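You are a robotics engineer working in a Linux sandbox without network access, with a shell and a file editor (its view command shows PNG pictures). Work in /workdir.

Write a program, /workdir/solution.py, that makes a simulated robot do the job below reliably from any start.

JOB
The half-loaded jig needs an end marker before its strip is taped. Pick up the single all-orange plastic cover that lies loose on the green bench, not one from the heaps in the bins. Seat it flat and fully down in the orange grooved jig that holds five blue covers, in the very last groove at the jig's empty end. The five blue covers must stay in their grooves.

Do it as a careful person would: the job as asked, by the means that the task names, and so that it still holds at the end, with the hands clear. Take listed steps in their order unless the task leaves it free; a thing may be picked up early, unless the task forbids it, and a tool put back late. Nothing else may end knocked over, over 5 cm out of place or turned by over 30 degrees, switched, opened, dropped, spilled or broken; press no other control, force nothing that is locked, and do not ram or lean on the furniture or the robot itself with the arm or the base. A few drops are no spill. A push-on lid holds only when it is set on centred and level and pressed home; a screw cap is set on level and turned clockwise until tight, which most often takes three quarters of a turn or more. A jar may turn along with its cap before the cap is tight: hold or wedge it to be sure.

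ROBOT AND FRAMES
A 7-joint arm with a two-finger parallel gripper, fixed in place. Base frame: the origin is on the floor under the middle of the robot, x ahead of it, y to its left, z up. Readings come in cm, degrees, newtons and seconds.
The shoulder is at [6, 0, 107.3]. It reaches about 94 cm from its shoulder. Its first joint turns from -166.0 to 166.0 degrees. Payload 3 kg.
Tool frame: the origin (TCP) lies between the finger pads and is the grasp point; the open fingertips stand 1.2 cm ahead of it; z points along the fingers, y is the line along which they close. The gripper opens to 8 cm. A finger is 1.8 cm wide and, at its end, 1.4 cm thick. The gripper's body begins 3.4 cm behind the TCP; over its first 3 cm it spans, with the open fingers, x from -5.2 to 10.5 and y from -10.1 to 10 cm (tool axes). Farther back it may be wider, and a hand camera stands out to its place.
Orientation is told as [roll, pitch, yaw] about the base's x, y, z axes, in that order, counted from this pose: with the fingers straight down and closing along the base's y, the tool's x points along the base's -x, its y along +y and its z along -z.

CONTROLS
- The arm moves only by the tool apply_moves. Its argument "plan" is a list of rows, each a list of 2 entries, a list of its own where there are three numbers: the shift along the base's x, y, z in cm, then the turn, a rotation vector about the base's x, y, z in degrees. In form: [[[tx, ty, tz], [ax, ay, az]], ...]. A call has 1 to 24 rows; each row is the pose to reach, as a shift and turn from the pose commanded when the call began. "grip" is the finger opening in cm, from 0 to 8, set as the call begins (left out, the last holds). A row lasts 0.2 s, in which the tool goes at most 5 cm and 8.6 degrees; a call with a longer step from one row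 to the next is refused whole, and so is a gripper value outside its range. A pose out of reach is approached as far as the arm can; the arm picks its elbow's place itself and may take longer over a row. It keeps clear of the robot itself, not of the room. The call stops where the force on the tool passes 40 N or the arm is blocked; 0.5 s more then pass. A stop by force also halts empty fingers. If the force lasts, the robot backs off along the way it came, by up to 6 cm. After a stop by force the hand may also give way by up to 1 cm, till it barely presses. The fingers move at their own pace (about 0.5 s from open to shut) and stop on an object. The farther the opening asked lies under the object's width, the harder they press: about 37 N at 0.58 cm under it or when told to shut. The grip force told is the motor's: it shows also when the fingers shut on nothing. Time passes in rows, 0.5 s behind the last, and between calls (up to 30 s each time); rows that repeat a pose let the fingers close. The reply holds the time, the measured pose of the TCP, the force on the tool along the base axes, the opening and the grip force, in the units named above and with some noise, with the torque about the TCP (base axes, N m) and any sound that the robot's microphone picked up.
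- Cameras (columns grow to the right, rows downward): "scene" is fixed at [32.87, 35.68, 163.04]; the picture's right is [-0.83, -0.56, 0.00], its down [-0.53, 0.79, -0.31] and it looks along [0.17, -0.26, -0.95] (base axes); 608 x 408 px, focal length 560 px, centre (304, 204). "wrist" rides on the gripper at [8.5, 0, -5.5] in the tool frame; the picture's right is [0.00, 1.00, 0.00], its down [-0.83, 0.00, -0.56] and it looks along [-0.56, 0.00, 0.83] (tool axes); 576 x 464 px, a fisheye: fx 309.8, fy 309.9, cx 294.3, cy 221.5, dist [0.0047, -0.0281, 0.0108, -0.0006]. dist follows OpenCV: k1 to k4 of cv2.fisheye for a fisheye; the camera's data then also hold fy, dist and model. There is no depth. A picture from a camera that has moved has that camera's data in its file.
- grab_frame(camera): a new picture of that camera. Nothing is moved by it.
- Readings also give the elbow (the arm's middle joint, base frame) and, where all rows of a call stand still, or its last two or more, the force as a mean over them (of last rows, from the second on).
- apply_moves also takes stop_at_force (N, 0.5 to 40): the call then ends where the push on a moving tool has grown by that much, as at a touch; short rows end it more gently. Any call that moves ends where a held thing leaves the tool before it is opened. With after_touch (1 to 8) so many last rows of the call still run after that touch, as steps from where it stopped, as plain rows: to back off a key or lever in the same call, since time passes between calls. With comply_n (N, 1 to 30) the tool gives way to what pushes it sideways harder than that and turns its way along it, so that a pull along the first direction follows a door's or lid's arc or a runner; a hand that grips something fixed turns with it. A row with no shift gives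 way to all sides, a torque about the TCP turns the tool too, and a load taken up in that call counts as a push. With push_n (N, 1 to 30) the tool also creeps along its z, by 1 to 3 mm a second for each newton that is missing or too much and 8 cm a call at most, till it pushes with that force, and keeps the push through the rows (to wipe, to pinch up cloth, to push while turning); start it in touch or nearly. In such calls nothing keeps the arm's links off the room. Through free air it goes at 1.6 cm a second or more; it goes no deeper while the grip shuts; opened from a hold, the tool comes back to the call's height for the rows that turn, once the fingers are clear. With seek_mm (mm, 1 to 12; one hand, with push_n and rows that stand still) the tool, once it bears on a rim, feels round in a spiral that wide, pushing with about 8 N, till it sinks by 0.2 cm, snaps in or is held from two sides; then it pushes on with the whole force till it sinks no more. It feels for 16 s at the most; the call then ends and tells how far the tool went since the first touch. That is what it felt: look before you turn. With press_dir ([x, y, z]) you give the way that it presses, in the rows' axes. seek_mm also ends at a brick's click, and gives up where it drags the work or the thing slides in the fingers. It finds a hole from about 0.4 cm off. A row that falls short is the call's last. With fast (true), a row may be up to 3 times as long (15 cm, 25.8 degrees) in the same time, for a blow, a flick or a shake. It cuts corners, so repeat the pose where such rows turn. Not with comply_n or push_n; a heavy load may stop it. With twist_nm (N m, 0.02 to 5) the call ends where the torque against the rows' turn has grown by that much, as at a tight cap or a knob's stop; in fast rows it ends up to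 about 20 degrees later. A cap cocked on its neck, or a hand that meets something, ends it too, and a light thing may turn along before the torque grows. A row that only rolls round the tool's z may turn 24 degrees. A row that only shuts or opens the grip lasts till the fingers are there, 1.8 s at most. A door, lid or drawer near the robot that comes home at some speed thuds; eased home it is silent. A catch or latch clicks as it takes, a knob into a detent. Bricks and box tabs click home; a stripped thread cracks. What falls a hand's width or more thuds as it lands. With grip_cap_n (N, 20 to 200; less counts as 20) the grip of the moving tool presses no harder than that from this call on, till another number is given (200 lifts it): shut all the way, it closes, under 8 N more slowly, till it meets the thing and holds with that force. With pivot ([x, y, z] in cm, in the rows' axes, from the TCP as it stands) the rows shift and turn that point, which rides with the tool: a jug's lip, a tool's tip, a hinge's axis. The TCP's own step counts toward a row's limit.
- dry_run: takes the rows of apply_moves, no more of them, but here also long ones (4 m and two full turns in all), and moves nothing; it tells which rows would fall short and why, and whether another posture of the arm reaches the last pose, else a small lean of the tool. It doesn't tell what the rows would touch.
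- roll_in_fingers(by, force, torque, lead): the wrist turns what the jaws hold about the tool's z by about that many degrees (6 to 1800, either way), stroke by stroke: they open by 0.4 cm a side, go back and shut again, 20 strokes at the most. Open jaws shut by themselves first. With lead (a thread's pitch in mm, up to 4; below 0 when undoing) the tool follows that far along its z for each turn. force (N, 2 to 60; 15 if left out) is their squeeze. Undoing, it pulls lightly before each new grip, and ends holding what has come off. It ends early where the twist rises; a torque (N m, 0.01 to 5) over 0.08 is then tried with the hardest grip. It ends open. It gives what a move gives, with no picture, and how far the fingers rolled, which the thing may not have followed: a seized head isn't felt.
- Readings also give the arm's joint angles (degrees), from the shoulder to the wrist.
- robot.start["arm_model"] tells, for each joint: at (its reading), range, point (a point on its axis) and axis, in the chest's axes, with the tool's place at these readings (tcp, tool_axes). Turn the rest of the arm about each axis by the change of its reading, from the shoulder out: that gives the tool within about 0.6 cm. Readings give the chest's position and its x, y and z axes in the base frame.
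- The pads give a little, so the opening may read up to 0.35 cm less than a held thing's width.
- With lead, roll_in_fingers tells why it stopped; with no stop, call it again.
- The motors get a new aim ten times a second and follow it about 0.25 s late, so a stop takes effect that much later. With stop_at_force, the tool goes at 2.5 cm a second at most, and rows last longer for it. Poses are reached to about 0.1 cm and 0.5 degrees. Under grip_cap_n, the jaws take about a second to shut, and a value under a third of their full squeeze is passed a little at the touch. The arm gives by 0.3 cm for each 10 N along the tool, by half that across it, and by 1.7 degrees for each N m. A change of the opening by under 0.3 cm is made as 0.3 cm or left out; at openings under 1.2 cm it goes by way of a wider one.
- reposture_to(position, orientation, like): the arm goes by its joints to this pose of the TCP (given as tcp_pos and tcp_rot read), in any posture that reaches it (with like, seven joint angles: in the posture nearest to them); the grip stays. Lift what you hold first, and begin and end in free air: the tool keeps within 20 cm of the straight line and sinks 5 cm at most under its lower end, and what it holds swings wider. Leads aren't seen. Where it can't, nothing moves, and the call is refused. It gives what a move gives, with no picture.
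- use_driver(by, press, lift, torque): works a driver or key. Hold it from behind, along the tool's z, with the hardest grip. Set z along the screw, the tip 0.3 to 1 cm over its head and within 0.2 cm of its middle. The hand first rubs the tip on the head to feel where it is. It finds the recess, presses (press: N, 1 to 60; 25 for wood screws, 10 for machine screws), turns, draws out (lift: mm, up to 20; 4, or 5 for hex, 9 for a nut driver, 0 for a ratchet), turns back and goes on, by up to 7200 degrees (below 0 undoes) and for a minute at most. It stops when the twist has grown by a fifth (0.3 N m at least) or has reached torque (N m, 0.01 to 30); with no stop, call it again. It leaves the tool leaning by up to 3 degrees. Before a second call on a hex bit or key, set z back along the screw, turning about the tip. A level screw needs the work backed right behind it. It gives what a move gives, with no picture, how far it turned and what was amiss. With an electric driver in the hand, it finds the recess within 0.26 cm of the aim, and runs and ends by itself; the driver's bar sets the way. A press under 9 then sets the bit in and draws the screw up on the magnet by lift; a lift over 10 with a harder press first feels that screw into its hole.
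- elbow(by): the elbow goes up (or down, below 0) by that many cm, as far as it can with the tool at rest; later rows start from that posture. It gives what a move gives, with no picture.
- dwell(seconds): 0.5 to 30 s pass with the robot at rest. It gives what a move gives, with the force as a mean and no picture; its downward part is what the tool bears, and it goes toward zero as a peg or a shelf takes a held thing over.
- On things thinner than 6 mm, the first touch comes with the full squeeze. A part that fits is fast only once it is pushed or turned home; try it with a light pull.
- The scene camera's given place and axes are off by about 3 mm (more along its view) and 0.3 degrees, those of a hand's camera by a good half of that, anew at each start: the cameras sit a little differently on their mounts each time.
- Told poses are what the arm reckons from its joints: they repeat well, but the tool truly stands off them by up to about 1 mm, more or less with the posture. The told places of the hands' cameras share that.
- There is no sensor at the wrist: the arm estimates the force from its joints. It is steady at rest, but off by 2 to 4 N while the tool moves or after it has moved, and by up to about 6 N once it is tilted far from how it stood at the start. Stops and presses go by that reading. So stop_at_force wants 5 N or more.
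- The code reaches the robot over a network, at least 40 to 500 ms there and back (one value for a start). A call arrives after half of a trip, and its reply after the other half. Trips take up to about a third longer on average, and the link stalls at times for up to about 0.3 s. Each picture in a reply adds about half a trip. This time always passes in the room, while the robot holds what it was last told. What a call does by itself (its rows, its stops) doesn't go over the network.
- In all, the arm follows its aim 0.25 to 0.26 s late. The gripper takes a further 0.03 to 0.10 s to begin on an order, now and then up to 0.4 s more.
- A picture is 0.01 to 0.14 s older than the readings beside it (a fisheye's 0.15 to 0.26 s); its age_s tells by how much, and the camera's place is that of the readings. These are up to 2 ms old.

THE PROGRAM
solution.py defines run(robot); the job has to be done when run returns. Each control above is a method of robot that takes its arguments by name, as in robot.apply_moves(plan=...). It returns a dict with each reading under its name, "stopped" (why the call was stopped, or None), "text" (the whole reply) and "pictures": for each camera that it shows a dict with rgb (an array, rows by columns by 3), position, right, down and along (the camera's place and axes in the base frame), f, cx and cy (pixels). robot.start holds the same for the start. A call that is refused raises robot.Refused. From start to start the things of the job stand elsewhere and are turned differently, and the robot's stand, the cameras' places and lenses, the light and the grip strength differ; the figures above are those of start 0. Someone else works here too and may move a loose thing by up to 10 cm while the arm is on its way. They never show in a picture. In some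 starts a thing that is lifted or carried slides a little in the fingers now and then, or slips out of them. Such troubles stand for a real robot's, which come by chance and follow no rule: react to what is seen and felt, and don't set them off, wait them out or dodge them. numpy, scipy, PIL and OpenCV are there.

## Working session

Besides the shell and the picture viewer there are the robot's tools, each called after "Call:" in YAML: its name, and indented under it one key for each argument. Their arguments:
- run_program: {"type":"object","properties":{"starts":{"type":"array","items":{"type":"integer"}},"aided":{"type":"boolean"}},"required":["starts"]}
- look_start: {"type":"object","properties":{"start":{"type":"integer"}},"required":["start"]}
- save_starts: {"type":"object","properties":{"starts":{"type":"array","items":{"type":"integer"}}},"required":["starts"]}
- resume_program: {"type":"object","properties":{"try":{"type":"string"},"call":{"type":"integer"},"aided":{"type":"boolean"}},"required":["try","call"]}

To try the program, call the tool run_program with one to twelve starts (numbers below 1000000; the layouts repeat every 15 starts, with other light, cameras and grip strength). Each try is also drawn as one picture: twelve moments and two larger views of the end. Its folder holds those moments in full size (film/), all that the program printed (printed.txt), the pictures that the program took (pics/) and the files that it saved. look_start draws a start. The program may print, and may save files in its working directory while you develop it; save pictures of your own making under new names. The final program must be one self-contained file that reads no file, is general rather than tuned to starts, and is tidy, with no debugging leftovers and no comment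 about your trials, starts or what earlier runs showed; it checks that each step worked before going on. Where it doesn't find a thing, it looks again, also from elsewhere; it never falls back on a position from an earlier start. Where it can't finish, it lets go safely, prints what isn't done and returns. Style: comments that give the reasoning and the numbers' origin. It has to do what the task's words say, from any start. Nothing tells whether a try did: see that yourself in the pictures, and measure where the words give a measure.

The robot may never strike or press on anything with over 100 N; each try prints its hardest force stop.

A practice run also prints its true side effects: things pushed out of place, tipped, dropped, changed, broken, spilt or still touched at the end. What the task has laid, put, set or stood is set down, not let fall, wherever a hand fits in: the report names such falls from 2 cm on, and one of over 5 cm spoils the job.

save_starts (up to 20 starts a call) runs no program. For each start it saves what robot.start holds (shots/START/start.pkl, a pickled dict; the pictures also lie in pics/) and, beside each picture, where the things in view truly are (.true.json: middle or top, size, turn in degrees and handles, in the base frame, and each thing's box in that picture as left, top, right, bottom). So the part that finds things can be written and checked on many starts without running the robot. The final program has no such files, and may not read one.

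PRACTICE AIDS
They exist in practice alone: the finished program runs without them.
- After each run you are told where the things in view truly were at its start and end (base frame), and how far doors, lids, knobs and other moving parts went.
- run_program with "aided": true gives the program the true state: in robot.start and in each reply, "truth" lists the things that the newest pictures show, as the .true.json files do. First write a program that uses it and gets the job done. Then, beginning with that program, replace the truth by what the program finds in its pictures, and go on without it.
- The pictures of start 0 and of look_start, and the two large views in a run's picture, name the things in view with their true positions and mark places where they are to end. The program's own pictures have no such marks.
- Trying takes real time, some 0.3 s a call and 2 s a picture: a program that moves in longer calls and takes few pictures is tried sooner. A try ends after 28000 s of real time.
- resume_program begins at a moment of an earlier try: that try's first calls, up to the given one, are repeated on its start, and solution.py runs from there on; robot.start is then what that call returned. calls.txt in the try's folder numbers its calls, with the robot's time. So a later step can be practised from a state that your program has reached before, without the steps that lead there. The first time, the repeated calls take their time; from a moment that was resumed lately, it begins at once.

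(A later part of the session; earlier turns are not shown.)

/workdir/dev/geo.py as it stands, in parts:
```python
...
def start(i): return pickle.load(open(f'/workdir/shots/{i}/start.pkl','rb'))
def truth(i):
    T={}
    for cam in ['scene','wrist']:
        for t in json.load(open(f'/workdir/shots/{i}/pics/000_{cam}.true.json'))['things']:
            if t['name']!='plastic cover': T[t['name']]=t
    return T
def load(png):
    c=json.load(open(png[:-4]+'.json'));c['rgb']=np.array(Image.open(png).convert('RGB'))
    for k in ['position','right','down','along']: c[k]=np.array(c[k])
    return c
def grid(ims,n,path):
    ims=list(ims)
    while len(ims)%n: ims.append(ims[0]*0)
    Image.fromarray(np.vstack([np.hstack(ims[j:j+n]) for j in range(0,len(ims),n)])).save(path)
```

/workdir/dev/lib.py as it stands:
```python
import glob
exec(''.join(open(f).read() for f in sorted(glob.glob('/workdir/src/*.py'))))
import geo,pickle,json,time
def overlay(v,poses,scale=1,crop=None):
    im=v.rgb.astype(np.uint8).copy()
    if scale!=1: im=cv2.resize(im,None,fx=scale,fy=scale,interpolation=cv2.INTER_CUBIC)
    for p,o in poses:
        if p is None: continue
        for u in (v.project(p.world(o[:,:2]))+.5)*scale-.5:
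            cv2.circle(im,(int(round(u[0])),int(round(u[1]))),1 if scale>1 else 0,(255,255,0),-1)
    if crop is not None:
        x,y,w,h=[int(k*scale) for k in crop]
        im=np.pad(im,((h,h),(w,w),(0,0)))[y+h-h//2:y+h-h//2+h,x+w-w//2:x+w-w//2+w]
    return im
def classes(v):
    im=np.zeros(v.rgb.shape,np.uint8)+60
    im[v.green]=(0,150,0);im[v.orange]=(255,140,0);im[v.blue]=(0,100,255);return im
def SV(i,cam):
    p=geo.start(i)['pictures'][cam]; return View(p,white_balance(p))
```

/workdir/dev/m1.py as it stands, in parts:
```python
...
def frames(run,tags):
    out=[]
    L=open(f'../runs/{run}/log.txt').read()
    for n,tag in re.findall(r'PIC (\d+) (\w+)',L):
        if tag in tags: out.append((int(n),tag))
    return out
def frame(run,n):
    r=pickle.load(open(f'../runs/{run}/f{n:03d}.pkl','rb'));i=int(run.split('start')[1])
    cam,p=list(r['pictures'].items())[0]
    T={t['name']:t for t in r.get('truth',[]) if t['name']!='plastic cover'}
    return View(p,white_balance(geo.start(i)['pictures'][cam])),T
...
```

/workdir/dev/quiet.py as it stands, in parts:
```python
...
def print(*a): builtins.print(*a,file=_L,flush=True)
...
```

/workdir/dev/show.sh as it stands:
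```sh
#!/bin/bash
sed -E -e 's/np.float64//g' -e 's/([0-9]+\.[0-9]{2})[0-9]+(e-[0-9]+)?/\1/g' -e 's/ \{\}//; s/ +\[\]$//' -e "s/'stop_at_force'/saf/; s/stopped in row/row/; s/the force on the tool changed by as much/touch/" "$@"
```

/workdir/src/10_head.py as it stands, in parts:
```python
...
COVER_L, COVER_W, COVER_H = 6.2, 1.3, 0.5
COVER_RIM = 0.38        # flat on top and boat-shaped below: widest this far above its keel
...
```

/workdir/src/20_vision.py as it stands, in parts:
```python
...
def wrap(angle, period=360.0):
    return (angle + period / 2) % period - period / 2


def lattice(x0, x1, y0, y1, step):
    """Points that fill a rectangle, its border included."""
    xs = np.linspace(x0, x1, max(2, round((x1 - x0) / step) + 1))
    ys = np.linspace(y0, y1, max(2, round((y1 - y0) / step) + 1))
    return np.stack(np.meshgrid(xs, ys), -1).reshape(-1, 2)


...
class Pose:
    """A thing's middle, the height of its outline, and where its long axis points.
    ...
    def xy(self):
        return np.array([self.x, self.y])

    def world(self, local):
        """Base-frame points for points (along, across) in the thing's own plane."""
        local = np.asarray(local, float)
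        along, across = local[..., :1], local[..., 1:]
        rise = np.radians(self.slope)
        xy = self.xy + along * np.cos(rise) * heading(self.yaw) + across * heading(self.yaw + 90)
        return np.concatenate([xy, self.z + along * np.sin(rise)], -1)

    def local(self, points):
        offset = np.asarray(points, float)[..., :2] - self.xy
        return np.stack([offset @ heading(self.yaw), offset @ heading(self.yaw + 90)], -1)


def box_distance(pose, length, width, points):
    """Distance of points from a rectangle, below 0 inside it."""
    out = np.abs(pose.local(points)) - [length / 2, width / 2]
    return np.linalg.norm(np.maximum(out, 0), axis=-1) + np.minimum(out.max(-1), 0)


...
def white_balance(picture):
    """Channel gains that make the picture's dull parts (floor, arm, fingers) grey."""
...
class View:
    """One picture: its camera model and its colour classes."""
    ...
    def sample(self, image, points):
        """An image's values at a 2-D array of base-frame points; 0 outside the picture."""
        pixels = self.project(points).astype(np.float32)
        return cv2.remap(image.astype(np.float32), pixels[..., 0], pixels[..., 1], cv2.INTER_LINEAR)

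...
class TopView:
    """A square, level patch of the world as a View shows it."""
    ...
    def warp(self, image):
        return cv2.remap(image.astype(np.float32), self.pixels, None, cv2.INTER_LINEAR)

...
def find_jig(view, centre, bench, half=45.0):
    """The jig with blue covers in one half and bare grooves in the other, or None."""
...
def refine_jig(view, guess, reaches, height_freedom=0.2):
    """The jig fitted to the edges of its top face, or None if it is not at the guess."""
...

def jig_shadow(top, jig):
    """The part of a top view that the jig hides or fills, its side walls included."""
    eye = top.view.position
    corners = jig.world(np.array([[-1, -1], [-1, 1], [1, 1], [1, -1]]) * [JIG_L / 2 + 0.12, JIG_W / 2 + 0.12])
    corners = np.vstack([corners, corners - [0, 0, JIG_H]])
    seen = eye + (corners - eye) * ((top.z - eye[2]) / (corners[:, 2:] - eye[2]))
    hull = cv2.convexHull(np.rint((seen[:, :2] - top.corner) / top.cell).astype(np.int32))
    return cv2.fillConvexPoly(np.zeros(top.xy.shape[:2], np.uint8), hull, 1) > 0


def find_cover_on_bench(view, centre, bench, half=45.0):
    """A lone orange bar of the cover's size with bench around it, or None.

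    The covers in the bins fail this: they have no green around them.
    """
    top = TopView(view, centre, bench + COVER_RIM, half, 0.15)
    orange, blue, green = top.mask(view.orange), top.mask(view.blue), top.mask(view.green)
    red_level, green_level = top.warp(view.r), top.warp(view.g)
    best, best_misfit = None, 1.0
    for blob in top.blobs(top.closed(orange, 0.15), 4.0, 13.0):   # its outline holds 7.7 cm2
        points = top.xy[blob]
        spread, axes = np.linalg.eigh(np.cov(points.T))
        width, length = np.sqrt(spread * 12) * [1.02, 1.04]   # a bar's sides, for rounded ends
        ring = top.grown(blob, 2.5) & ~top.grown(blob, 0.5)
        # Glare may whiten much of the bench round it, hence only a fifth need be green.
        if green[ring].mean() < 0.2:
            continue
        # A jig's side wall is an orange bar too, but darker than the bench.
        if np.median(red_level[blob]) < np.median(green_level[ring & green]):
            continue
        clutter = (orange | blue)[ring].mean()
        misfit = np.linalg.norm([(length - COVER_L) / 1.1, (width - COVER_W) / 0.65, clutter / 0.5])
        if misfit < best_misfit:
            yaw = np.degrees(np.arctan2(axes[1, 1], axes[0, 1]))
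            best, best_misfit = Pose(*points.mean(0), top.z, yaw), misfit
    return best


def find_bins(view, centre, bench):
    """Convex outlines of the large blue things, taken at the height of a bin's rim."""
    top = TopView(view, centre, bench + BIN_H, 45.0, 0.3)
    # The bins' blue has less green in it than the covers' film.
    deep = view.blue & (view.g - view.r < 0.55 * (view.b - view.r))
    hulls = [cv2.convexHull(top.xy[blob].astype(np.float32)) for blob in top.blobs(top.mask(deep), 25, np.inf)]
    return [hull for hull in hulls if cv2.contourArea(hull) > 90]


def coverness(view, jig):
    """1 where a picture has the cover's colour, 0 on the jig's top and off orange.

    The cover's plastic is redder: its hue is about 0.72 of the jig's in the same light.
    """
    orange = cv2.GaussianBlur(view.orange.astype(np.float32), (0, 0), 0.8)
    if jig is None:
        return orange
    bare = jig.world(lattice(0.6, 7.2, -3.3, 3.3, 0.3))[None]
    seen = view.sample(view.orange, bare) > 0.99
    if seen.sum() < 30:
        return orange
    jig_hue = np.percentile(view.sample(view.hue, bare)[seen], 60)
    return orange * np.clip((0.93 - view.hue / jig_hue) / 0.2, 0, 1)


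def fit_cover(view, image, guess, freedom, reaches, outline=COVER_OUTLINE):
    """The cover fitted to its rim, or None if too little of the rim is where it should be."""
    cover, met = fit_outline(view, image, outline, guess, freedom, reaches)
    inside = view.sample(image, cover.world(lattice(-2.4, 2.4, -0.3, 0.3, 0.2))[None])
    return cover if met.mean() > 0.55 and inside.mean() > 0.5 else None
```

View /workdir/dev/o.png

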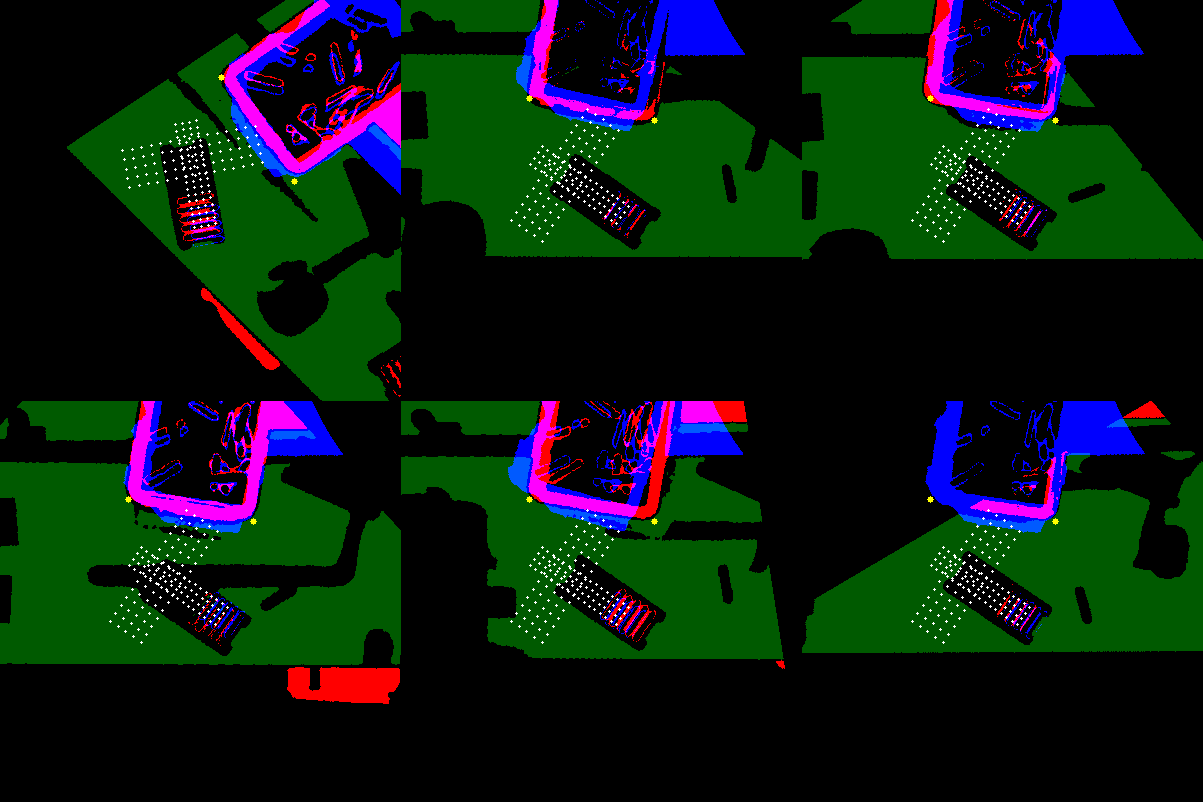

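```bash
cd /workdir/dev; python - <<'E'
from lib import *
seen={}
for i in range(30):
    for n,t in geo.truth(i).items():
        if 'bin' in n or 'tote' in n or 'box' in n: seen.setdefault((n,),[]).append((i,t['centre'] if 'centre' in t else t.get('top'),t.get('size'),t.get('yaw'),t.get('foot_top_z')))
for k,v in seen.items(): print(k,len(v),v[:4])
print(sorted({n for i in range(30) for n in geo.truth(i)}))
E
grep -h "touch\|force" ../runs/014_*/log.txt ../runs/012_*/log.txt | grep "row" | awk '{z=$5; gsub(/[\]]/,"",z); if (z>79.4) print}' | bash show.sh | cut -c1-150 | head -50
```

```text
['batch ticket pad', 'filmless cover', 'grooved jig number 2', 'rubber stamp', 'tenth groove of jig 2']
  [85] t=103 [12.6, 72.87, 80.73] [-0.2, -0.2, 154.3] F [-0.4, -3.0, 2.0] w 0.0 27.8 {saf: 6} row 1: touch a
  [86] t=105 [12.66, 72.9, 80.74] [-0.2, -0.2, 154.3] F [0.5, -0.8, 2.0] w 0.0 28.2 {saf: 6.0} row 8: touch a
  [89] t=108 [12.7, 72.92, 80.74] [-0.2, -0.2, 154.4] F [-0.5, -2.6, 4.7] w 0.0 28.4 {saf: 15} row 2: touch a
  [102] t=124 [12.72, 72.88, 80.81] [0.3, 0.1, 147.9] F [-0.2, -0.7, 1.3] w 0.0 27.9 {saf: 6} row 1: touch a
  [103] t=126 [12.67, 72.93, 80.76] [-0.1, -0.1, 147.8] F [0.5, 0.3, 1.6] w 0.0 28.1 {saf: 6.0} row 8: touch a
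  [106] t=129 [12.96, 73.3, 80.8] [0.2, 0.1, 147.8] F [-0.2, -2.6, 4.7] w 0.0 27.6 {saf: 15} row 3: touch a
  [119] t=145 [12.65, 72.92, 80.78] [0.2, -0.1, 150.5] F [-2.0, -0.4, 1.6] w 0.0 28.6 {saf: 6} row 1: touch a
  [120] t=147 [12.63, 72.86, 80.77] [-0.1, -0.2, 150.5] F [-0.6, -0.8, 0.2] w 0.0 28.2 {saf: 6.0} row 6: touch a
  [123] t=150 [13.26, 73.81, 80.77] [0.0, -0.1, 150.6] F [-2.1, -0.8, 4.1] w 0.0 27.8 {saf: 15} row 4: touch a
  [136] t=167 [12.71, 72.92, 80.82] [0.2, 0.2, 138.7] F [-1.1, -1.5, 2.8] w 0.0 28.0 {saf: 6} row 1: touch a
  [137] t=169 [12.69, 72.89, 80.79] [0.0, 0.2, 138.5] F [1.2, -0.4, 2.8] w 0.0 28.2 {saf: 6.0} row 6: touch a
  [140] t=171 [12.72, 73.03, 80.77] [-0.2, 0.3, 138.6] F [-1.5, -0.3, 3.3] w 0.0 27.9 {saf: 15} row 2: touch a
  [153] t=188 [12.68, 72.86, 80.82] [0.5, -0.2, 148.2] F [0.1, -2.1, 1.4] w 0.0 27.6 {saf: 6} row 1: touch a
  [154] t=189 [12.69, 72.8, 80.81] [0.3, -0.2, 148.3] F [-0.3, -1.3, 0.9] w 0.0 27.8 {saf: 6.0} row 6: touch a
  [157] t=192 [13.33, 73.73, 80.77] [0.0, 0.1, 148.2] F [-0.5, -1.1, 3.2] w 0.0 27.6 {saf: 15} row 4: touch a
  [62] t=76 [20.62, 61.32, 80.71] [-0.5, -0.1, 135.1] F [0.9, -0.3, 0.4] w 0.0 23.2 {saf: 6.0} row 8: touch a
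  [65] t=79 [20.9, 61.7, 80.76] [-0.2, -0.1, 135.1] F [-0.1, -0.1, 4.0] w 0.0 23.2 {saf: 15} row 3: touch a
  [79] t=96 [20.69, 61.36, 80.82] [0.2, -0.1, 149.9] F [-1.0, 0.3, 2.2] w 0.0 23.0 {saf: 6.0} row 8: touch a
  [82] t=98 [20.84, 61.61, 80.74] [-0.3, -0.3, 149.9] F [-0.2, 0.9, 1.4] w 0.0 23.3 {saf: 15} row 3: touch a
  [96] t=115 [20.61, 61.26, 80.8] [0.2, 0.2, 154.1] F [0.3, -0.5, 1.7] w 0.0 23.4 {saf: 6.0} row 9: touch a
  [99] t=117 [21.06, 61.82, 80.77] [-0.1, 0.1, 154.1] F [-0.1, -0.3, 3.3] w 0.0 22.8 {saf: 15} row 3: touch a
  [113] t=133 [20.66, 61.31, 80.84] [0.4, 0.0, 154.3] F [-0.1, -0.4, 1.7] w 0.0 23.6 {saf: 6.0} row 5: touch a
  [116] t=136 [20.79, 61.46, 80.76] [-0.3, 0.1, 154.3] F [-0.1, 0.7, 2.8] w 0.0 22.9 {saf: 15} row 2: touch a
  [130] t=151 [20.7, 61.36, 80.83] [0.3, 0.0, 151.7] F [1.4, -0.1, 1.6] w 0.0 23.6 {saf: 6.0} row 5: touch a
  [82] t=82 [11.02, 69.71, 80.63] [0.0, -0.4, 93.9] F [0.1, -0.6, 0.4] w 7.57 0.1 {saf: 6} row 1: touch a
  [84] t=85 [11.0, 69.7, 80.5] [-0.5, -0.5, 93.7] F [-0.9, -1.4, 0.1] w 7.57 0.0 {saf: 6.0} row 9: touch a
  [96] t=95 [11.0, 69.67, 80.74] [0.3, 0.2, 94.4] F [0.5, 0.5, 0.4] w 7.58 0.0 {saf: 6} row 1: touch a
  [98] t=97 [11.01, 69.74, 80.63] [-0.2, 0.1, 94.0] F [-0.1, -0.1, 1.4] w 7.58 0.0 {saf: 6.0} row 9: touch a
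  [110] t=107 [10.99, 69.69, 80.74] [0.6, 0.2, 94.2] F [0.2, -0.1, -0.8] w 7.57 0.0 {saf: 6} row 1: touch a
  [112] t=109 [11.1, 69.72, 80.66] [0.0, 0.1, 93.9] F [0.5, -0.9, 0.4] w 7.57 0.0 {saf: 6.0} row 8: touch a
  [124] t=119 [11.0, 69.63, 80.71] [0.5, 0.0, 94.3] F [-0.4, -0.9, 1.2] w 7.6 0.0 {saf: 6} row 1: touch a
  [126] t=121 [11.03, 69.68, 80.61] [-0.1, -0.1, 94.0] F [0.1, -0.5, 1.2] w 7.6 0.1 {saf: 6.0} row 8: touch a
  [138] t=131 [11.01, 69.66, 80.7] [0.4, 0.1, 94.3] F [-0.4, -0.3, 1.0] w 7.6 0.0 {saf: 6} row 1: touch a
  [140] t=133 [11.03, 69.71, 80.65] [0.0, 0.0, 94.4] F [-0.5, -0.5, 1.6] w 7.6 0.0 {saf: 6.0} row 7: touch a
  [68] t=78 [20.9, 66.19, 80.71] [-0.5, 0.0, 159.5] F [0.5, 0.9, 1.5] w 0.0 17.9 {saf: 6} row 1: touch a
  [69] t=80 [20.9, 66.29, 80.7] [-0.5, 0.0, 159.5] F [-0.4, -0.6, 2.9] w 0.0 18.7 {saf: 6.0} row 6: touch a
  [72] t=83 [20.95, 66.34, 80.74] [-0.2, 0.0, 159.6] F [-1.2, -2.2, 6.0] w 0.0 17.9 {saf: 15} row 2: touch a
  [85] t=98 [20.91, 66.22, 80.87] [0.7, 0.1, 157.5] F [0.1, -0.5, 3.6] w 0.0 18.5 {saf: 6} row 1: touch a
  [86] t=100 [20.9, 66.2, 80.81] [0.2, 0.1, 157.4] F [1.2, 1.8, 1.6] w 0.0 18.7 {saf: 6.0} row 7: touch a
  [89] t=103 [21.13, 66.6, 80.77] [0.0, 0.1, 157.4] F [2.2, -1.3, 4.6] w 0.0 18.3 {saf: 15} row 3: touch a
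  [102] t=119 [20.84, 66.22, 80.75] [-0.3, -0.4, 148.3] F [-0.4, 1.2, 0.4] w 0.0 18.4 {saf: 6} row 1: touch a
  [103] t=121 [20.93, 66.25, 80.76] [-0.1, -0.3, 148.3] F [-0.6, 0.5, 0.8] w 0.0 19.1 {saf: 6.0} row 7: touch a
  [106] t=123 [20.97, 66.33, 80.75] [-0.1, -0.3, 148.8] F [-0.7, -0.4, 2.1] w 0.0 18.3 {saf: 15} row 2: touch a
  [119] t=140 [20.93, 66.35, 80.85] [0.4, -0.1, 132.2] F [-0.9, -0.4, 1.0] w 0.0 18.1 {saf: 6} row 1: touch a
  [120] t=142 [20.91, 66.27, 80.8] [0.2, -0.2, 132.2] F [-0.8, 0.9, 1.0] w 0.0 18.2 {saf: 6.0} row 6: touch a
  [123] t=144 [20.98, 66.39, 80.75] [-0.2, 0.1, 132.0] F [-0.4, 0.3, 2.1] w 0.0 17.9 {saf: 15} row 2: touch a
  [136] t=161 [20.89, 66.28, 80.78] [-0.1, 0.0, 152.0] F [0.5, 0.6, 0.9] w 0.0 19.0 {saf: 6} row 1: touch a
  [137] t=163 [20.93, 66.28, 80.8] [0.1, 0.0, 152.0] F [-0.4, 1.4, 1.5] w 0.0 19.2 {saf: 6.0} row 7: touch a
  [140] t=166 [21.53, 67.13, 80.74] [-0.4, 0.1, 152.1] F [-2.0, 0.6, 1.8] w 0.0 18.7 {saf: 15} row 4: touch a
  [61] t=83 [7.19, 61.83, 80.73] [-0.5, 0.0, 141.1] F [0.7, 1.6, 0.2] w 0.0 31.7 {saf: 6} row 2: touch a
```

```bash
cd /workdir/runs/013_start0; ls . pics film | head -60; cat printed.txt | head; cat calls.txt | head -30
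```

```text
.:
calls.txt
f002.pkl
f005.pkl
f008.pkl
film
film.png
log.txt
pics
printed.txt
solution.py

film:
00_0s.png
01_2s.png
02_2s.png
03_7s.png
04_7s.png
05_9s.png
06_9s.png
07_15s.png
08_15s.png
09_15s.png
10_15s.png
11_15s.png

pics:
000_scene.json
000_scene.png
000_wrist.json
000_wrist.png
002_scene.json
002_scene.png
006_scene.json
006_scene.png
012_scene.json
012_scene.png
1 1.6 s apply_moves
2 1.7 s grab_frame
3 7.3 s reposture_to
4 8.5 s dwell
5 8.6 s grab_frame
6 13.3 s reposture_to
7 14.5 s dwell
8 14.6 s grab_frame
```

```bash
cd /workdir/dev; cat ../runs/013_start0/log.txt | bash show.sh; python - <<'E'
from lib import *
ims=[]
for n in (2,5,8):
    p=pickle.load(open(f'../runs/013_start0/f{n:03d}.pkl','rb'));q=p['pictures']['scene']
    ims.append(cv2.resize(q['rgb'][...,:3],None,fx=1.5,fy=1.5,interpolation=cv2.INTER_CUBIC))
geo.grid(ims,2,'o.png')
E
```

```text
[ 42.04  21.98 112.        ]
  [1] t=2 [54.05, 18.0, 108.01] [0.0, 0.0, 0.1] F [0.2, 0.8, 0.7] w 7.6 0.0 {'grip': 7.6}
  [2] look scene 
  [3] t=7 [60.04, 17.92, 111.96] [-134.9, -90.0, 134.9] F [1.4, -4.7, 1.1] w 7.6 0.0 {'position': [(60.04), (17.98), 112], 'orientation': [0, -90, 0]}
  [4] t=8 [60.04, 17.94, 111.97] [167.3, -90.0, -167.3] F [1.5, -4.6, 1.3] w 7.6 0.1 {'seconds': 0.6}
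  [5] look scene 
refused it found no way there; nothing moved
refused it found no way there; nothing moved
  [6] t=13 [60.02, 17.99, 112.01] [113.2, 90.0, -66.8] F [0.2, -5.4, 1.6] w 7.6 0.0 {'position': [(60.04), (17.98), 112], 'orientation': [0, 90, 180]}
  [7] t=14 [60.02, 17.99, 112.03] [110.5, 89.9, -69.4] F [0.2, -5.4, 1.7] w 7.6 0.1 {'seconds': 0.6}
  [8] look scene 
```

View /workdir/dev/o.png

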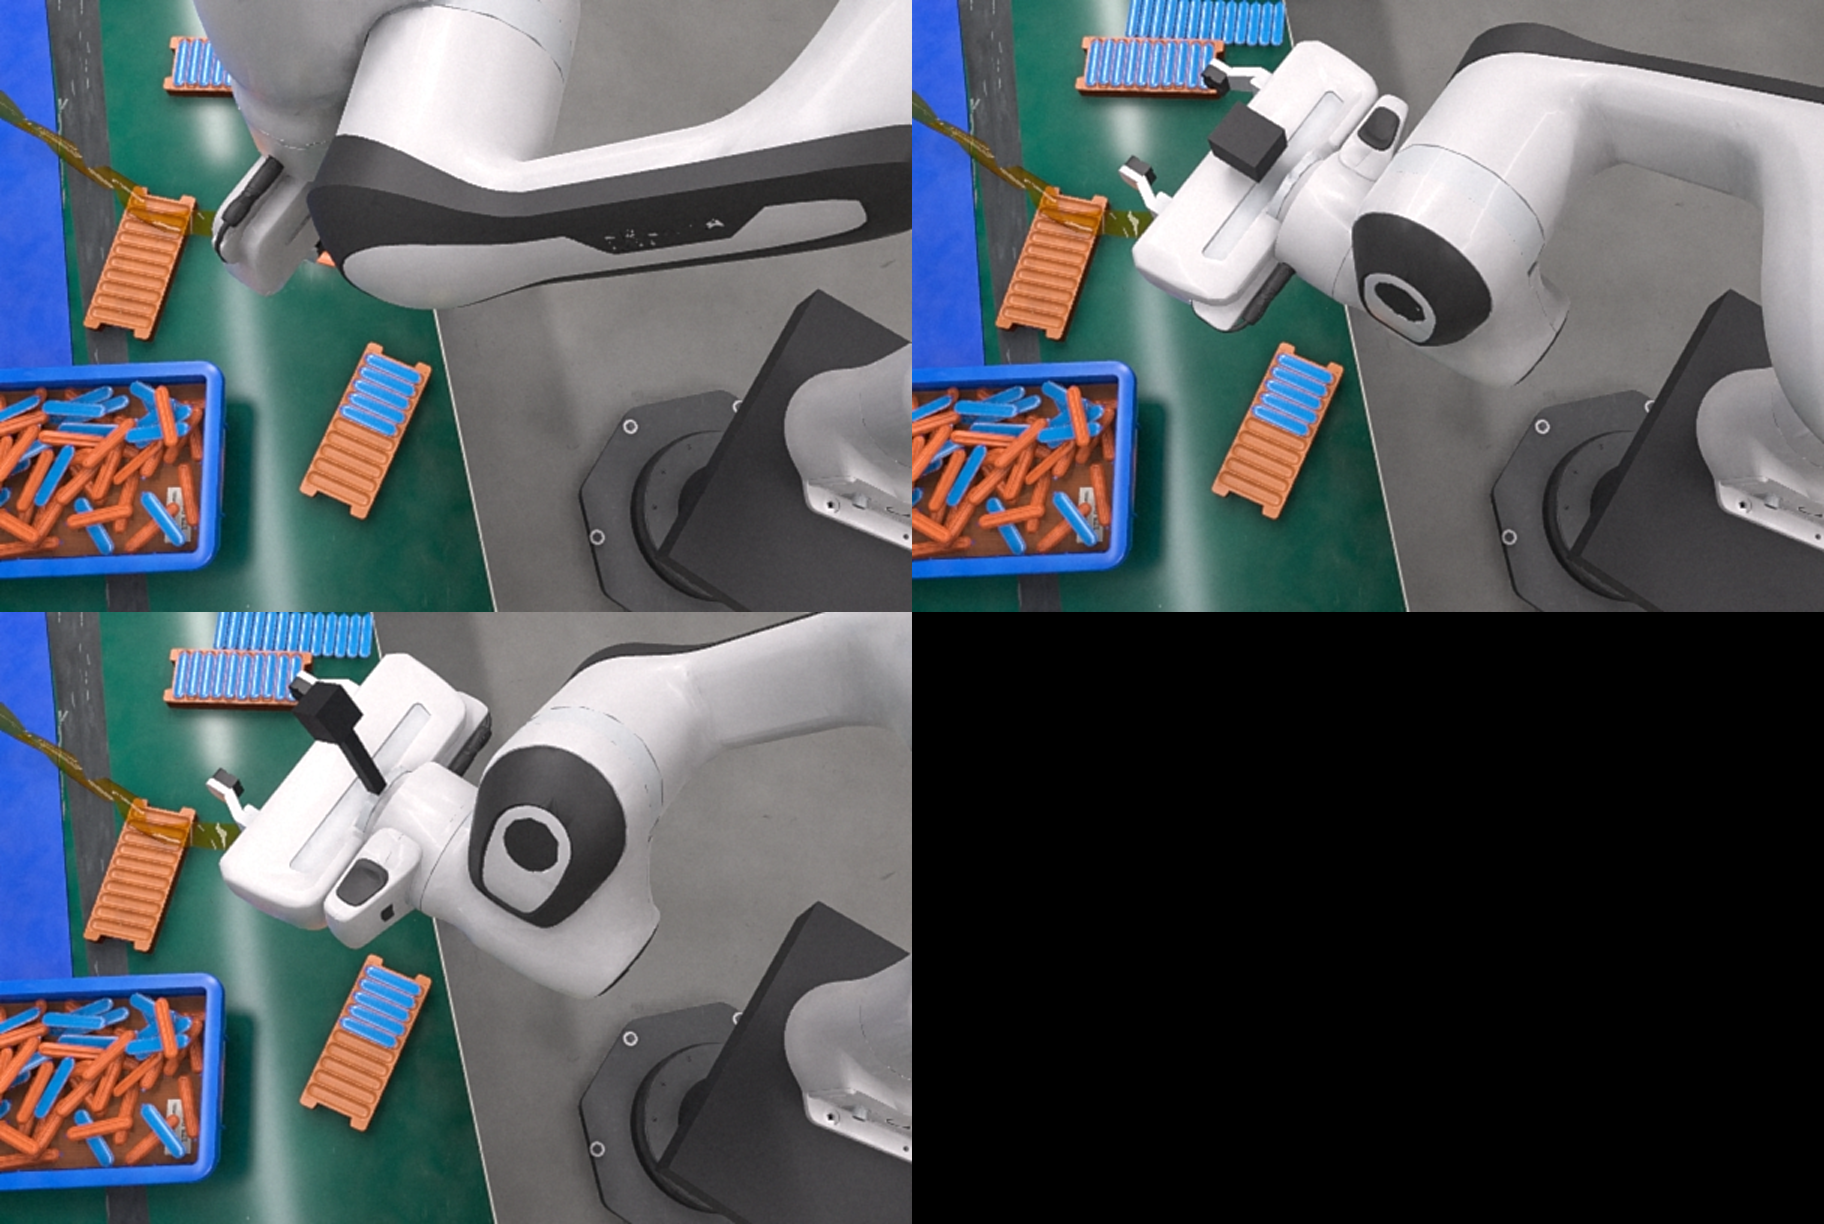

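```bash
cd /workdir; python - <<'E'
s=open('src/20_vision.py').read()
a=s.index('def jig_shadow');b=s.index('def find_cover_on_bench')
s=s[:a]+s[b:]
a=s.index('def find_bins');b=s.index('def coverness')
s=s[:a]+s[b:]
s=s.replace('''def fit_cover(view''','''def find_cover_by_jig(view, jig):
    """The cover on the jig, leaning on it or lying close by, or None.

    The picture must be taken from above the jig, whose side walls are as red as the cover.
    """
    top = TopView(view, jig.xy, jig.z + COVER_RIM / 2, 15.0, 0.1)
    image = top.warp(coverness(view, jig) * view.green_near)
    ticks = np.arange(-4.0, 4.01, top.cell)
    patch = np.stack(np.meshgrid(ticks, ticks), -1)
    best, best_score = None, 0.0
    for yaw in np.arange(0, 180, 4.0):
        from_axis = box_distance(Pose(0, 0, 0, yaw), COVER_L - COVER_W, 0, patch)
        bar, fringe = from_axis < COVER_W / 2, np.abs(from_axis - COVER_W / 2 - 0.4) < 0.25
        score = cv2.filter2D(image, -1, bar / bar.sum() - fringe / fringe.sum())
        if score.max() > best_score:
            best, best_score = Pose(*top.xy.reshape(-1, 2)[score.argmax()], top.z, yaw), score.max()
    return best, best_score, image


def fit_cover(view''').replace(' * view.green_near','')
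open('src/20_vision.py','w').write(s)
E
cd dev; cat > m2.py <<'E'
from m1 import *
ims=[]
for run in ['014_start0','014_start2','014_start3','014_start8','014_start9','014_start13']:
    i=int(run.split('start')[1]);s=SV(i,'scene')
    for n,tag in frames(run,[sys.argv[1]]):
        w,T=frame(run,n);j=T.get('grooved jig number 2');c=T.get('filmless cover')
        g=Pose(*j['centre'][:2],77.6,100.5 if i==0 else 145.5)
        jig=refine_jig(w,Pose(g.x+.6,g.y-.7,g.z,g.yaw+2),(1.5,1.0,.6,.3),1.0)
        if jig is None: print(run,n,'nojig');continue
        f=find_jig(w,g.xy,76,20)
        p,sc,im=find_cover_by_jig(w,jig)
        print(run,n,'jig',np.round(g.local(jig.xy),2),round(jig.z,2),round(jig.yaw-g.yaw,1),f is not None,'| score %.2f'%sc,c and (np.round(p.xy-c['centre'][:2],2),round(wrap(p.yaw-c['yaw'],180)),c['tilt'],c['foot_top_z']))
        ims.append((np.clip(im,0,1)*255).astype(np.uint8)[::-1])
geo.grid(ims,6,'o.png')
E
sed -i '1a import sys' m2.py; time python m2.py over
```

```text
014_start0 26 jig [0.13 0.  ] 77.43 0.0 True | score 0.60 (array([-0.13,  0.03]), -2, 0, [77.3, 77.8])
014_start0 65 jig [ 0.12 -0.01] 77.54 -0.0 True | score 0.39 (array([12.99, 11.92]), 79, 0, [77.6, 78.1])
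014_start0 89 jig [ 0.11 -0.03] 77.49 0.0 True | score 0.38 (array([12.01, 13.31]), -76, 0, [77.6, 78.1])
014_start0 113 jig [ 0.11 -0.01] 77.48 0.0 True | score 0.40 (array([12.99, 12.21]), -85, 0, [77.6, 78.1])
014_start0 137 jig [ 0.1  -0.05] 77.45 -0.1 True | score 0.39 (array([12.93, 12.61]), 55, 0, [77.6, 78.1])
014_start0 161 jig [ 0.13 -0.08] 77.48 -0.1 True | score 0.62 (array([ 0.35, -0.06]), 11, 37, [75.7, 79.3])
014_start2 26 jig [ 0.13 -0.06] 77.4 -0.2 True | score 0.28 (array([-0.28, -0.57]), -3, 0, [77.3, 77.8])
014_start2 50 jig [0.04 0.02] 77.42 -0.1 True | score 0.29 (array([-0.15, -0.99]), -2, 27, [75.8, 79.1])
014_start3 26 jig [ 0.   -0.13] 77.45 0.1 True | score 0.22 (array([ 5.27, -7.09]), 88, 0, [77.3, 77.8])
014_start3 50 jig [-0.09 -0.13] 77.48 -0.0 True | score 0.33 (array([ 0.55, -0.84]), 4, 11, [77.3, 78.3])
014_start3 74 jig [-0.17 -0.12] 77.47 0.1 True | score 0.28 (array([ 0.51, -0.49]), 0, 180, [76.0, 76.5])
014_start8 33 jig [0.09 0.04] 77.58 -0.1 True | score 0.48 (array([-0.1 ,  0.01]), 1, 0, [77.3, 77.8])
014_start8 57 jig [0.04 0.1 ] 77.55 -0.2 True | score 0.47 (array([ 0.51, -1.76]), -2, 0, [76.0, 76.5])
014_start9 26 jig [0.12 0.15] 77.52 0.0 True | score 0.22 (array([-0.19, -0.46]), -4, 0, [77.3, 77.8])
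014_start9 50 jig [0.07 0.24] 77.53 0.1 True | score 0.37 (array([ 0.11, -0.46]), -10, 26, [75.8, 78.6])
014_start13 26 jig [ 0.05 -0.2 ] 77.65 -0.1 True | score 0.19 (array([ 9.28, -1.81]), -3, 0, [77.6, 78.1])
014_start13 50 jig [ 0.02 -0.1 ] 77.62 -0.0 True | score 0.65 (array([-0.06, -3.51]), 18, 0, [77.6, 78.1])
014_start13 74 jig [-0.03 -0.09] 77.64 -0.0 True | score 0.70 (array([ 0.18, -6.34]), -74, 0, [76.0, 76.5])
real	0m5.387s
user	0m5.471s
sys	0m0.079s
```

View /workdir/dev/o.png

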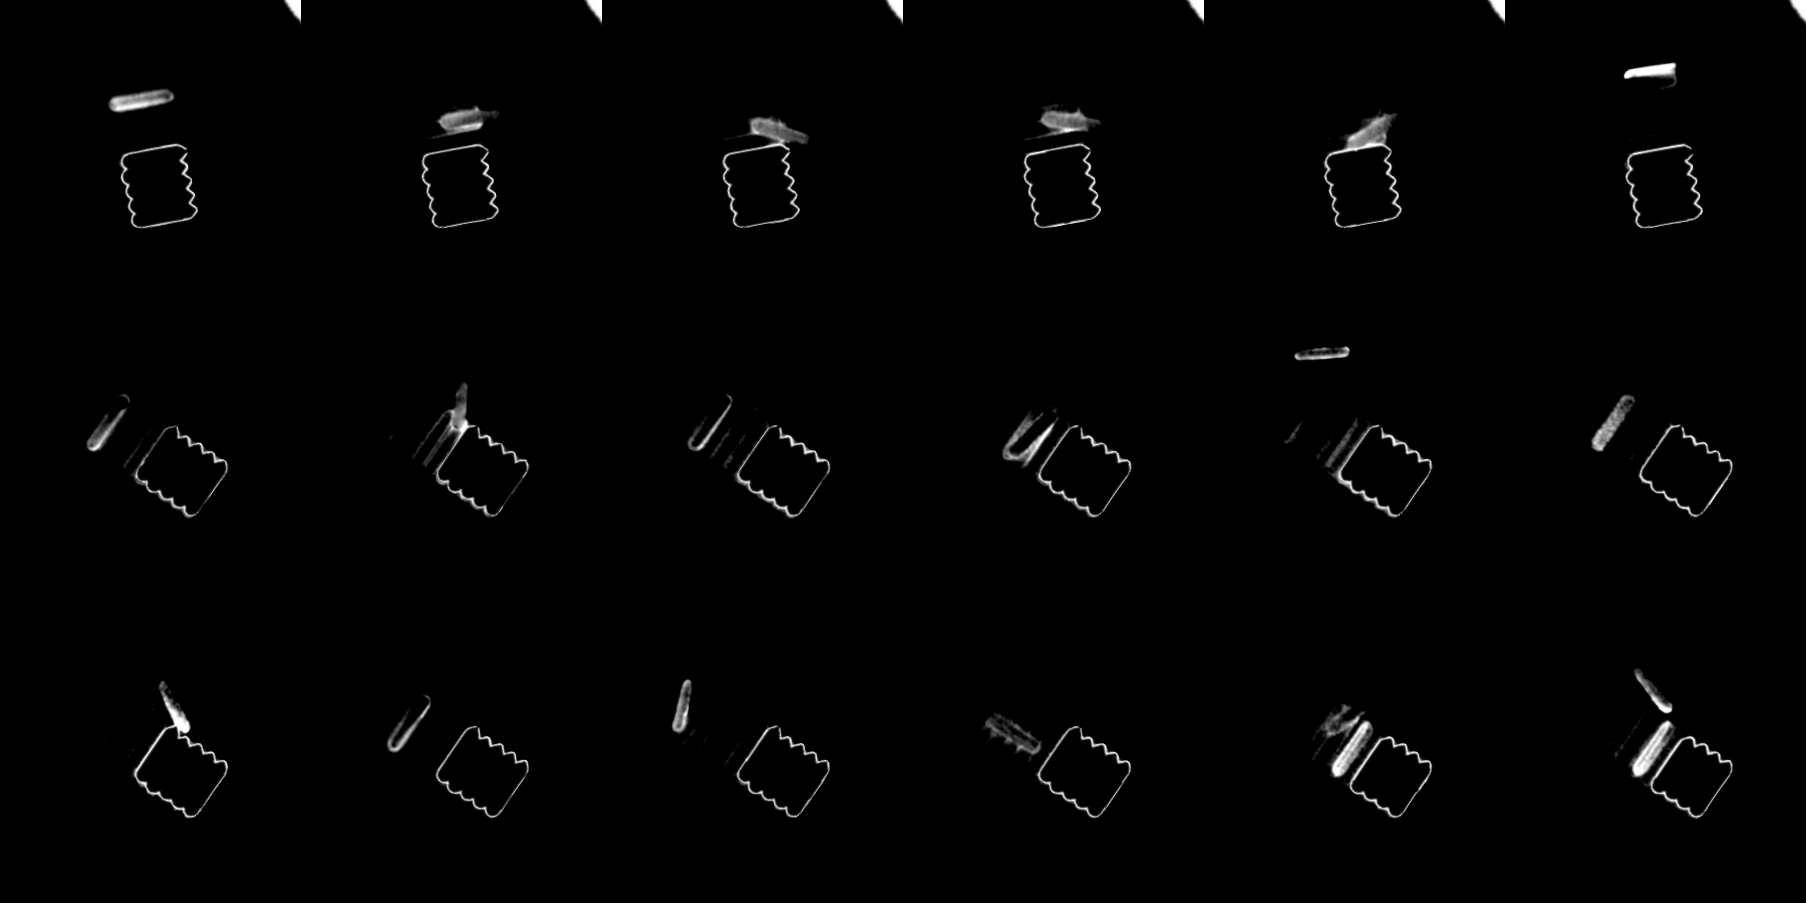

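```bash
cd /workdir/dev; cat > m3.py <<'E'
from m1 import *
import sys
ims=[]
for run in ['014_start0','014_start2','014_start3','014_start8','014_start9','014_start13']:
    i=int(run.split('start')[1])
    for n,tag in frames(run,[sys.argv[1]]):
        w,T=frame(run,n);j=T.get('grooved jig number 2');c=T.get('filmless cover')
        g=Pose(*j['centre'][:2],77.6,100.5 if i==0 else 145.5)
        jig=refine_jig(w,g,(1.0,.6,.3),.3) or g
        P=jig.world(lattice(-2,11,-7.5,7.5,.07)).reshape(215,187,3)+[0,0,.2]
        rgb=np.dstack([w.sample(w.rgb[...,k],P) for k in range(3)]).clip(0,255).astype(np.uint8)
        bare=jig.world(lattice(0.6, 7.2, -3.3, 3.3, 0.3))[None];h0=np.percentile(w.sample(w.hue,bare),60)
        h=w.sample(w.hue,P)/h0
        hh=(np.clip((1.1-h)/.45,0,1)*255*w.sample(w.orange,P)).astype(np.uint8)
        ims.append(np.hstack([rgb,np.dstack([hh]*3)]))
geo.grid(ims,5,'o.png')
E
python m3.py jiglow; cp o.png o1.png; python m3.py over; python -c "
from PIL import Image;import numpy as np
Image.fromarray(np.vstack([np.array(Image.open('o1.png')),np.array(Image.open('o.png'))])).save('o.png')"
```

```text
(no output)
```

View /workdir/dev/o.png

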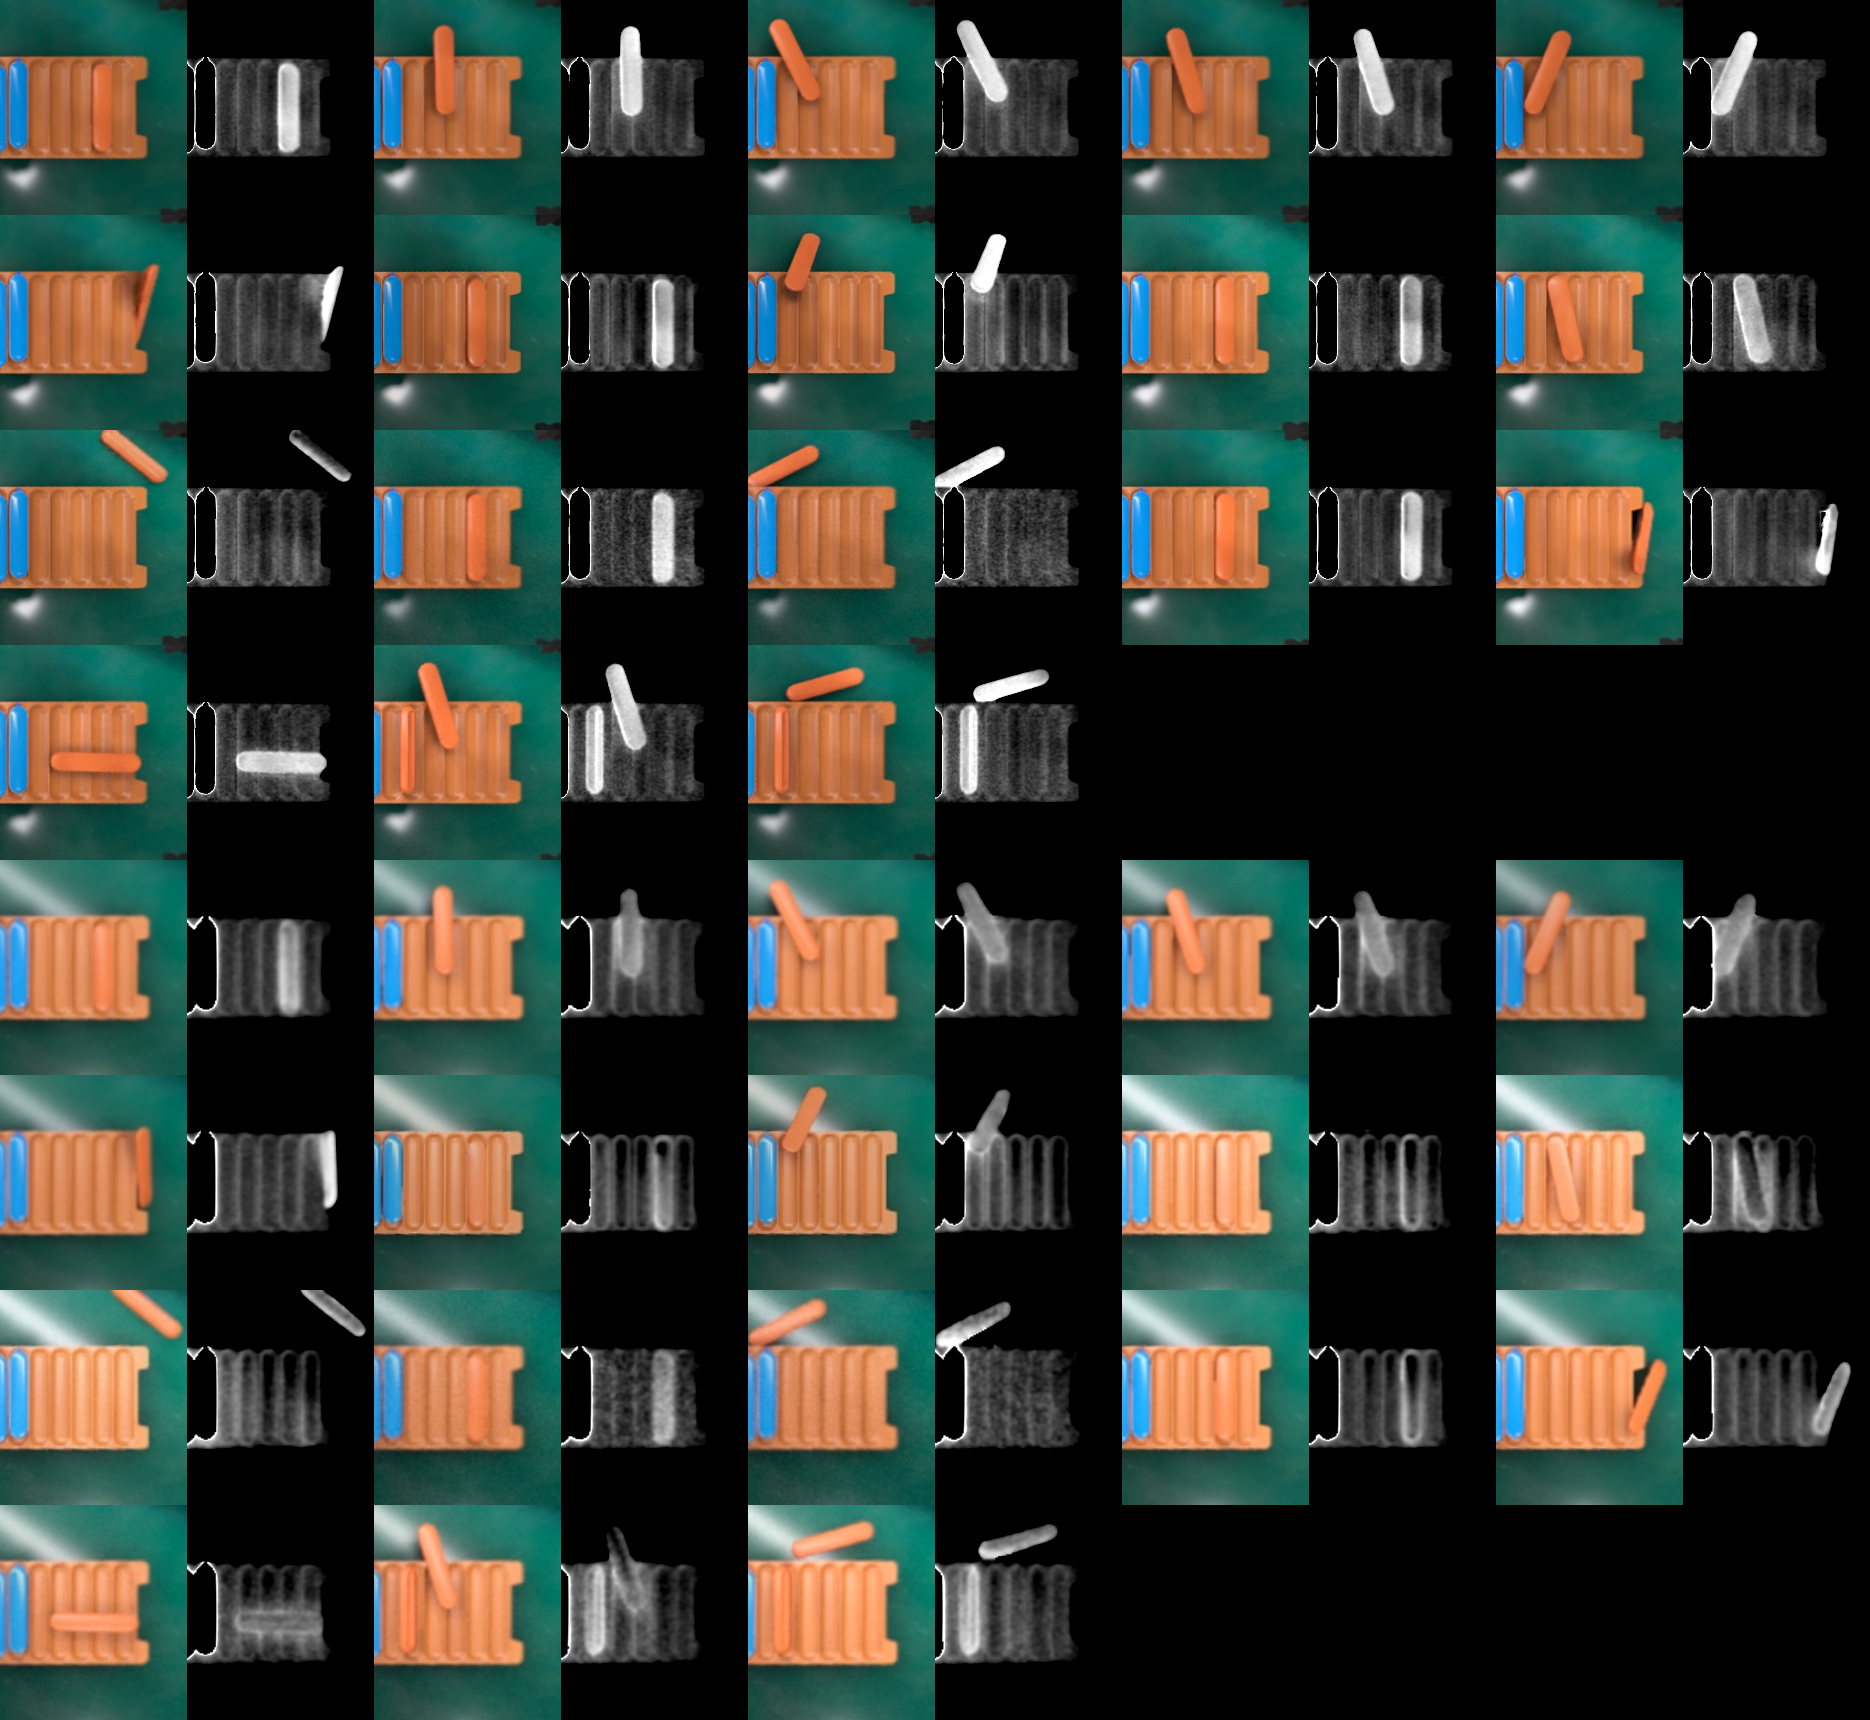

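```bash
cd /workdir/dev; cat > f1.py <<'E'
from m1 import *
import sys
rows=[]
for d in sorted(glob.glob('../runs/0*_start*')):
    run=os.path.basename(d) if 0 else d.split('/')[-1];i=int(run.split('start')[1])
    if i>59: continue
    for f in sorted(glob.glob(d+'/f[0-9]*.pkl')):
        r=pickle.load(open(f,'rb'))
        if 'wrist' not in r.get('pictures',{}): continue
        T={t['name']:t for t in r.get('truth',[]) or []};c=T.get('filmless cover')
        if not c or 8<c['tilt']<170: continue
        p=r['pictures']['wrist'];dist=np.linalg.norm(np.array(p['position'])-c['centre'])
        if dist>23: continue
        v=View(p,white_balance(geo.start(i)['pictures']['wrist']))
        g=Pose(*c['centre'][:2],c['foot_top_z'][0]+.38,c['yaw'])
        onjig=c['foot_top_z'][0]>76.5
        if onjig and c['tilt']<90: continue
        q=fit_cover(v,coverness(v,None),g,(1,1,.05,8,1e-3),(1,.5,.3)) if not onjig else g
        if q is None: continue
        P=q.world(lattice(-3.3,3.3,-.9,.9,.03)).reshape(61,221,3)
        rgb=np.dstack([v.sample(v.rgb[...,k],P) for k in range(3)])
        rows.append((run,f[-7:-4],c['tilt'],dist,onjig,rgb))
pickle.dump(rows,open('faces.pkl','wb'))
print(len(rows),sum(r[2]>90 for r in rows))
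E
python f1.py; python - <<'E'
from lib import *
rows=pickle.load(open('faces.pkl','rb'))
up=[r for r in rows if r[2]<90];dn=[r for r in rows if r[2]>90]
rng=np.random.default_rng(0)
ims=[]
for r in dn[:48]+[up[k] for k in rng.choice(len(up),48,replace=False)]:
    im=r[5].clip(0,255).astype(np.uint8).copy();cv2.putText(im,'%s %s t%d d%d'%(r[0].replace('_start','s'),r[1],r[2],r[3]),(2,10),0,.35,(255,255,255),1);ims.append(im)
geo.grid(ims,6,'o.png')
E
```

```text
465 56
```

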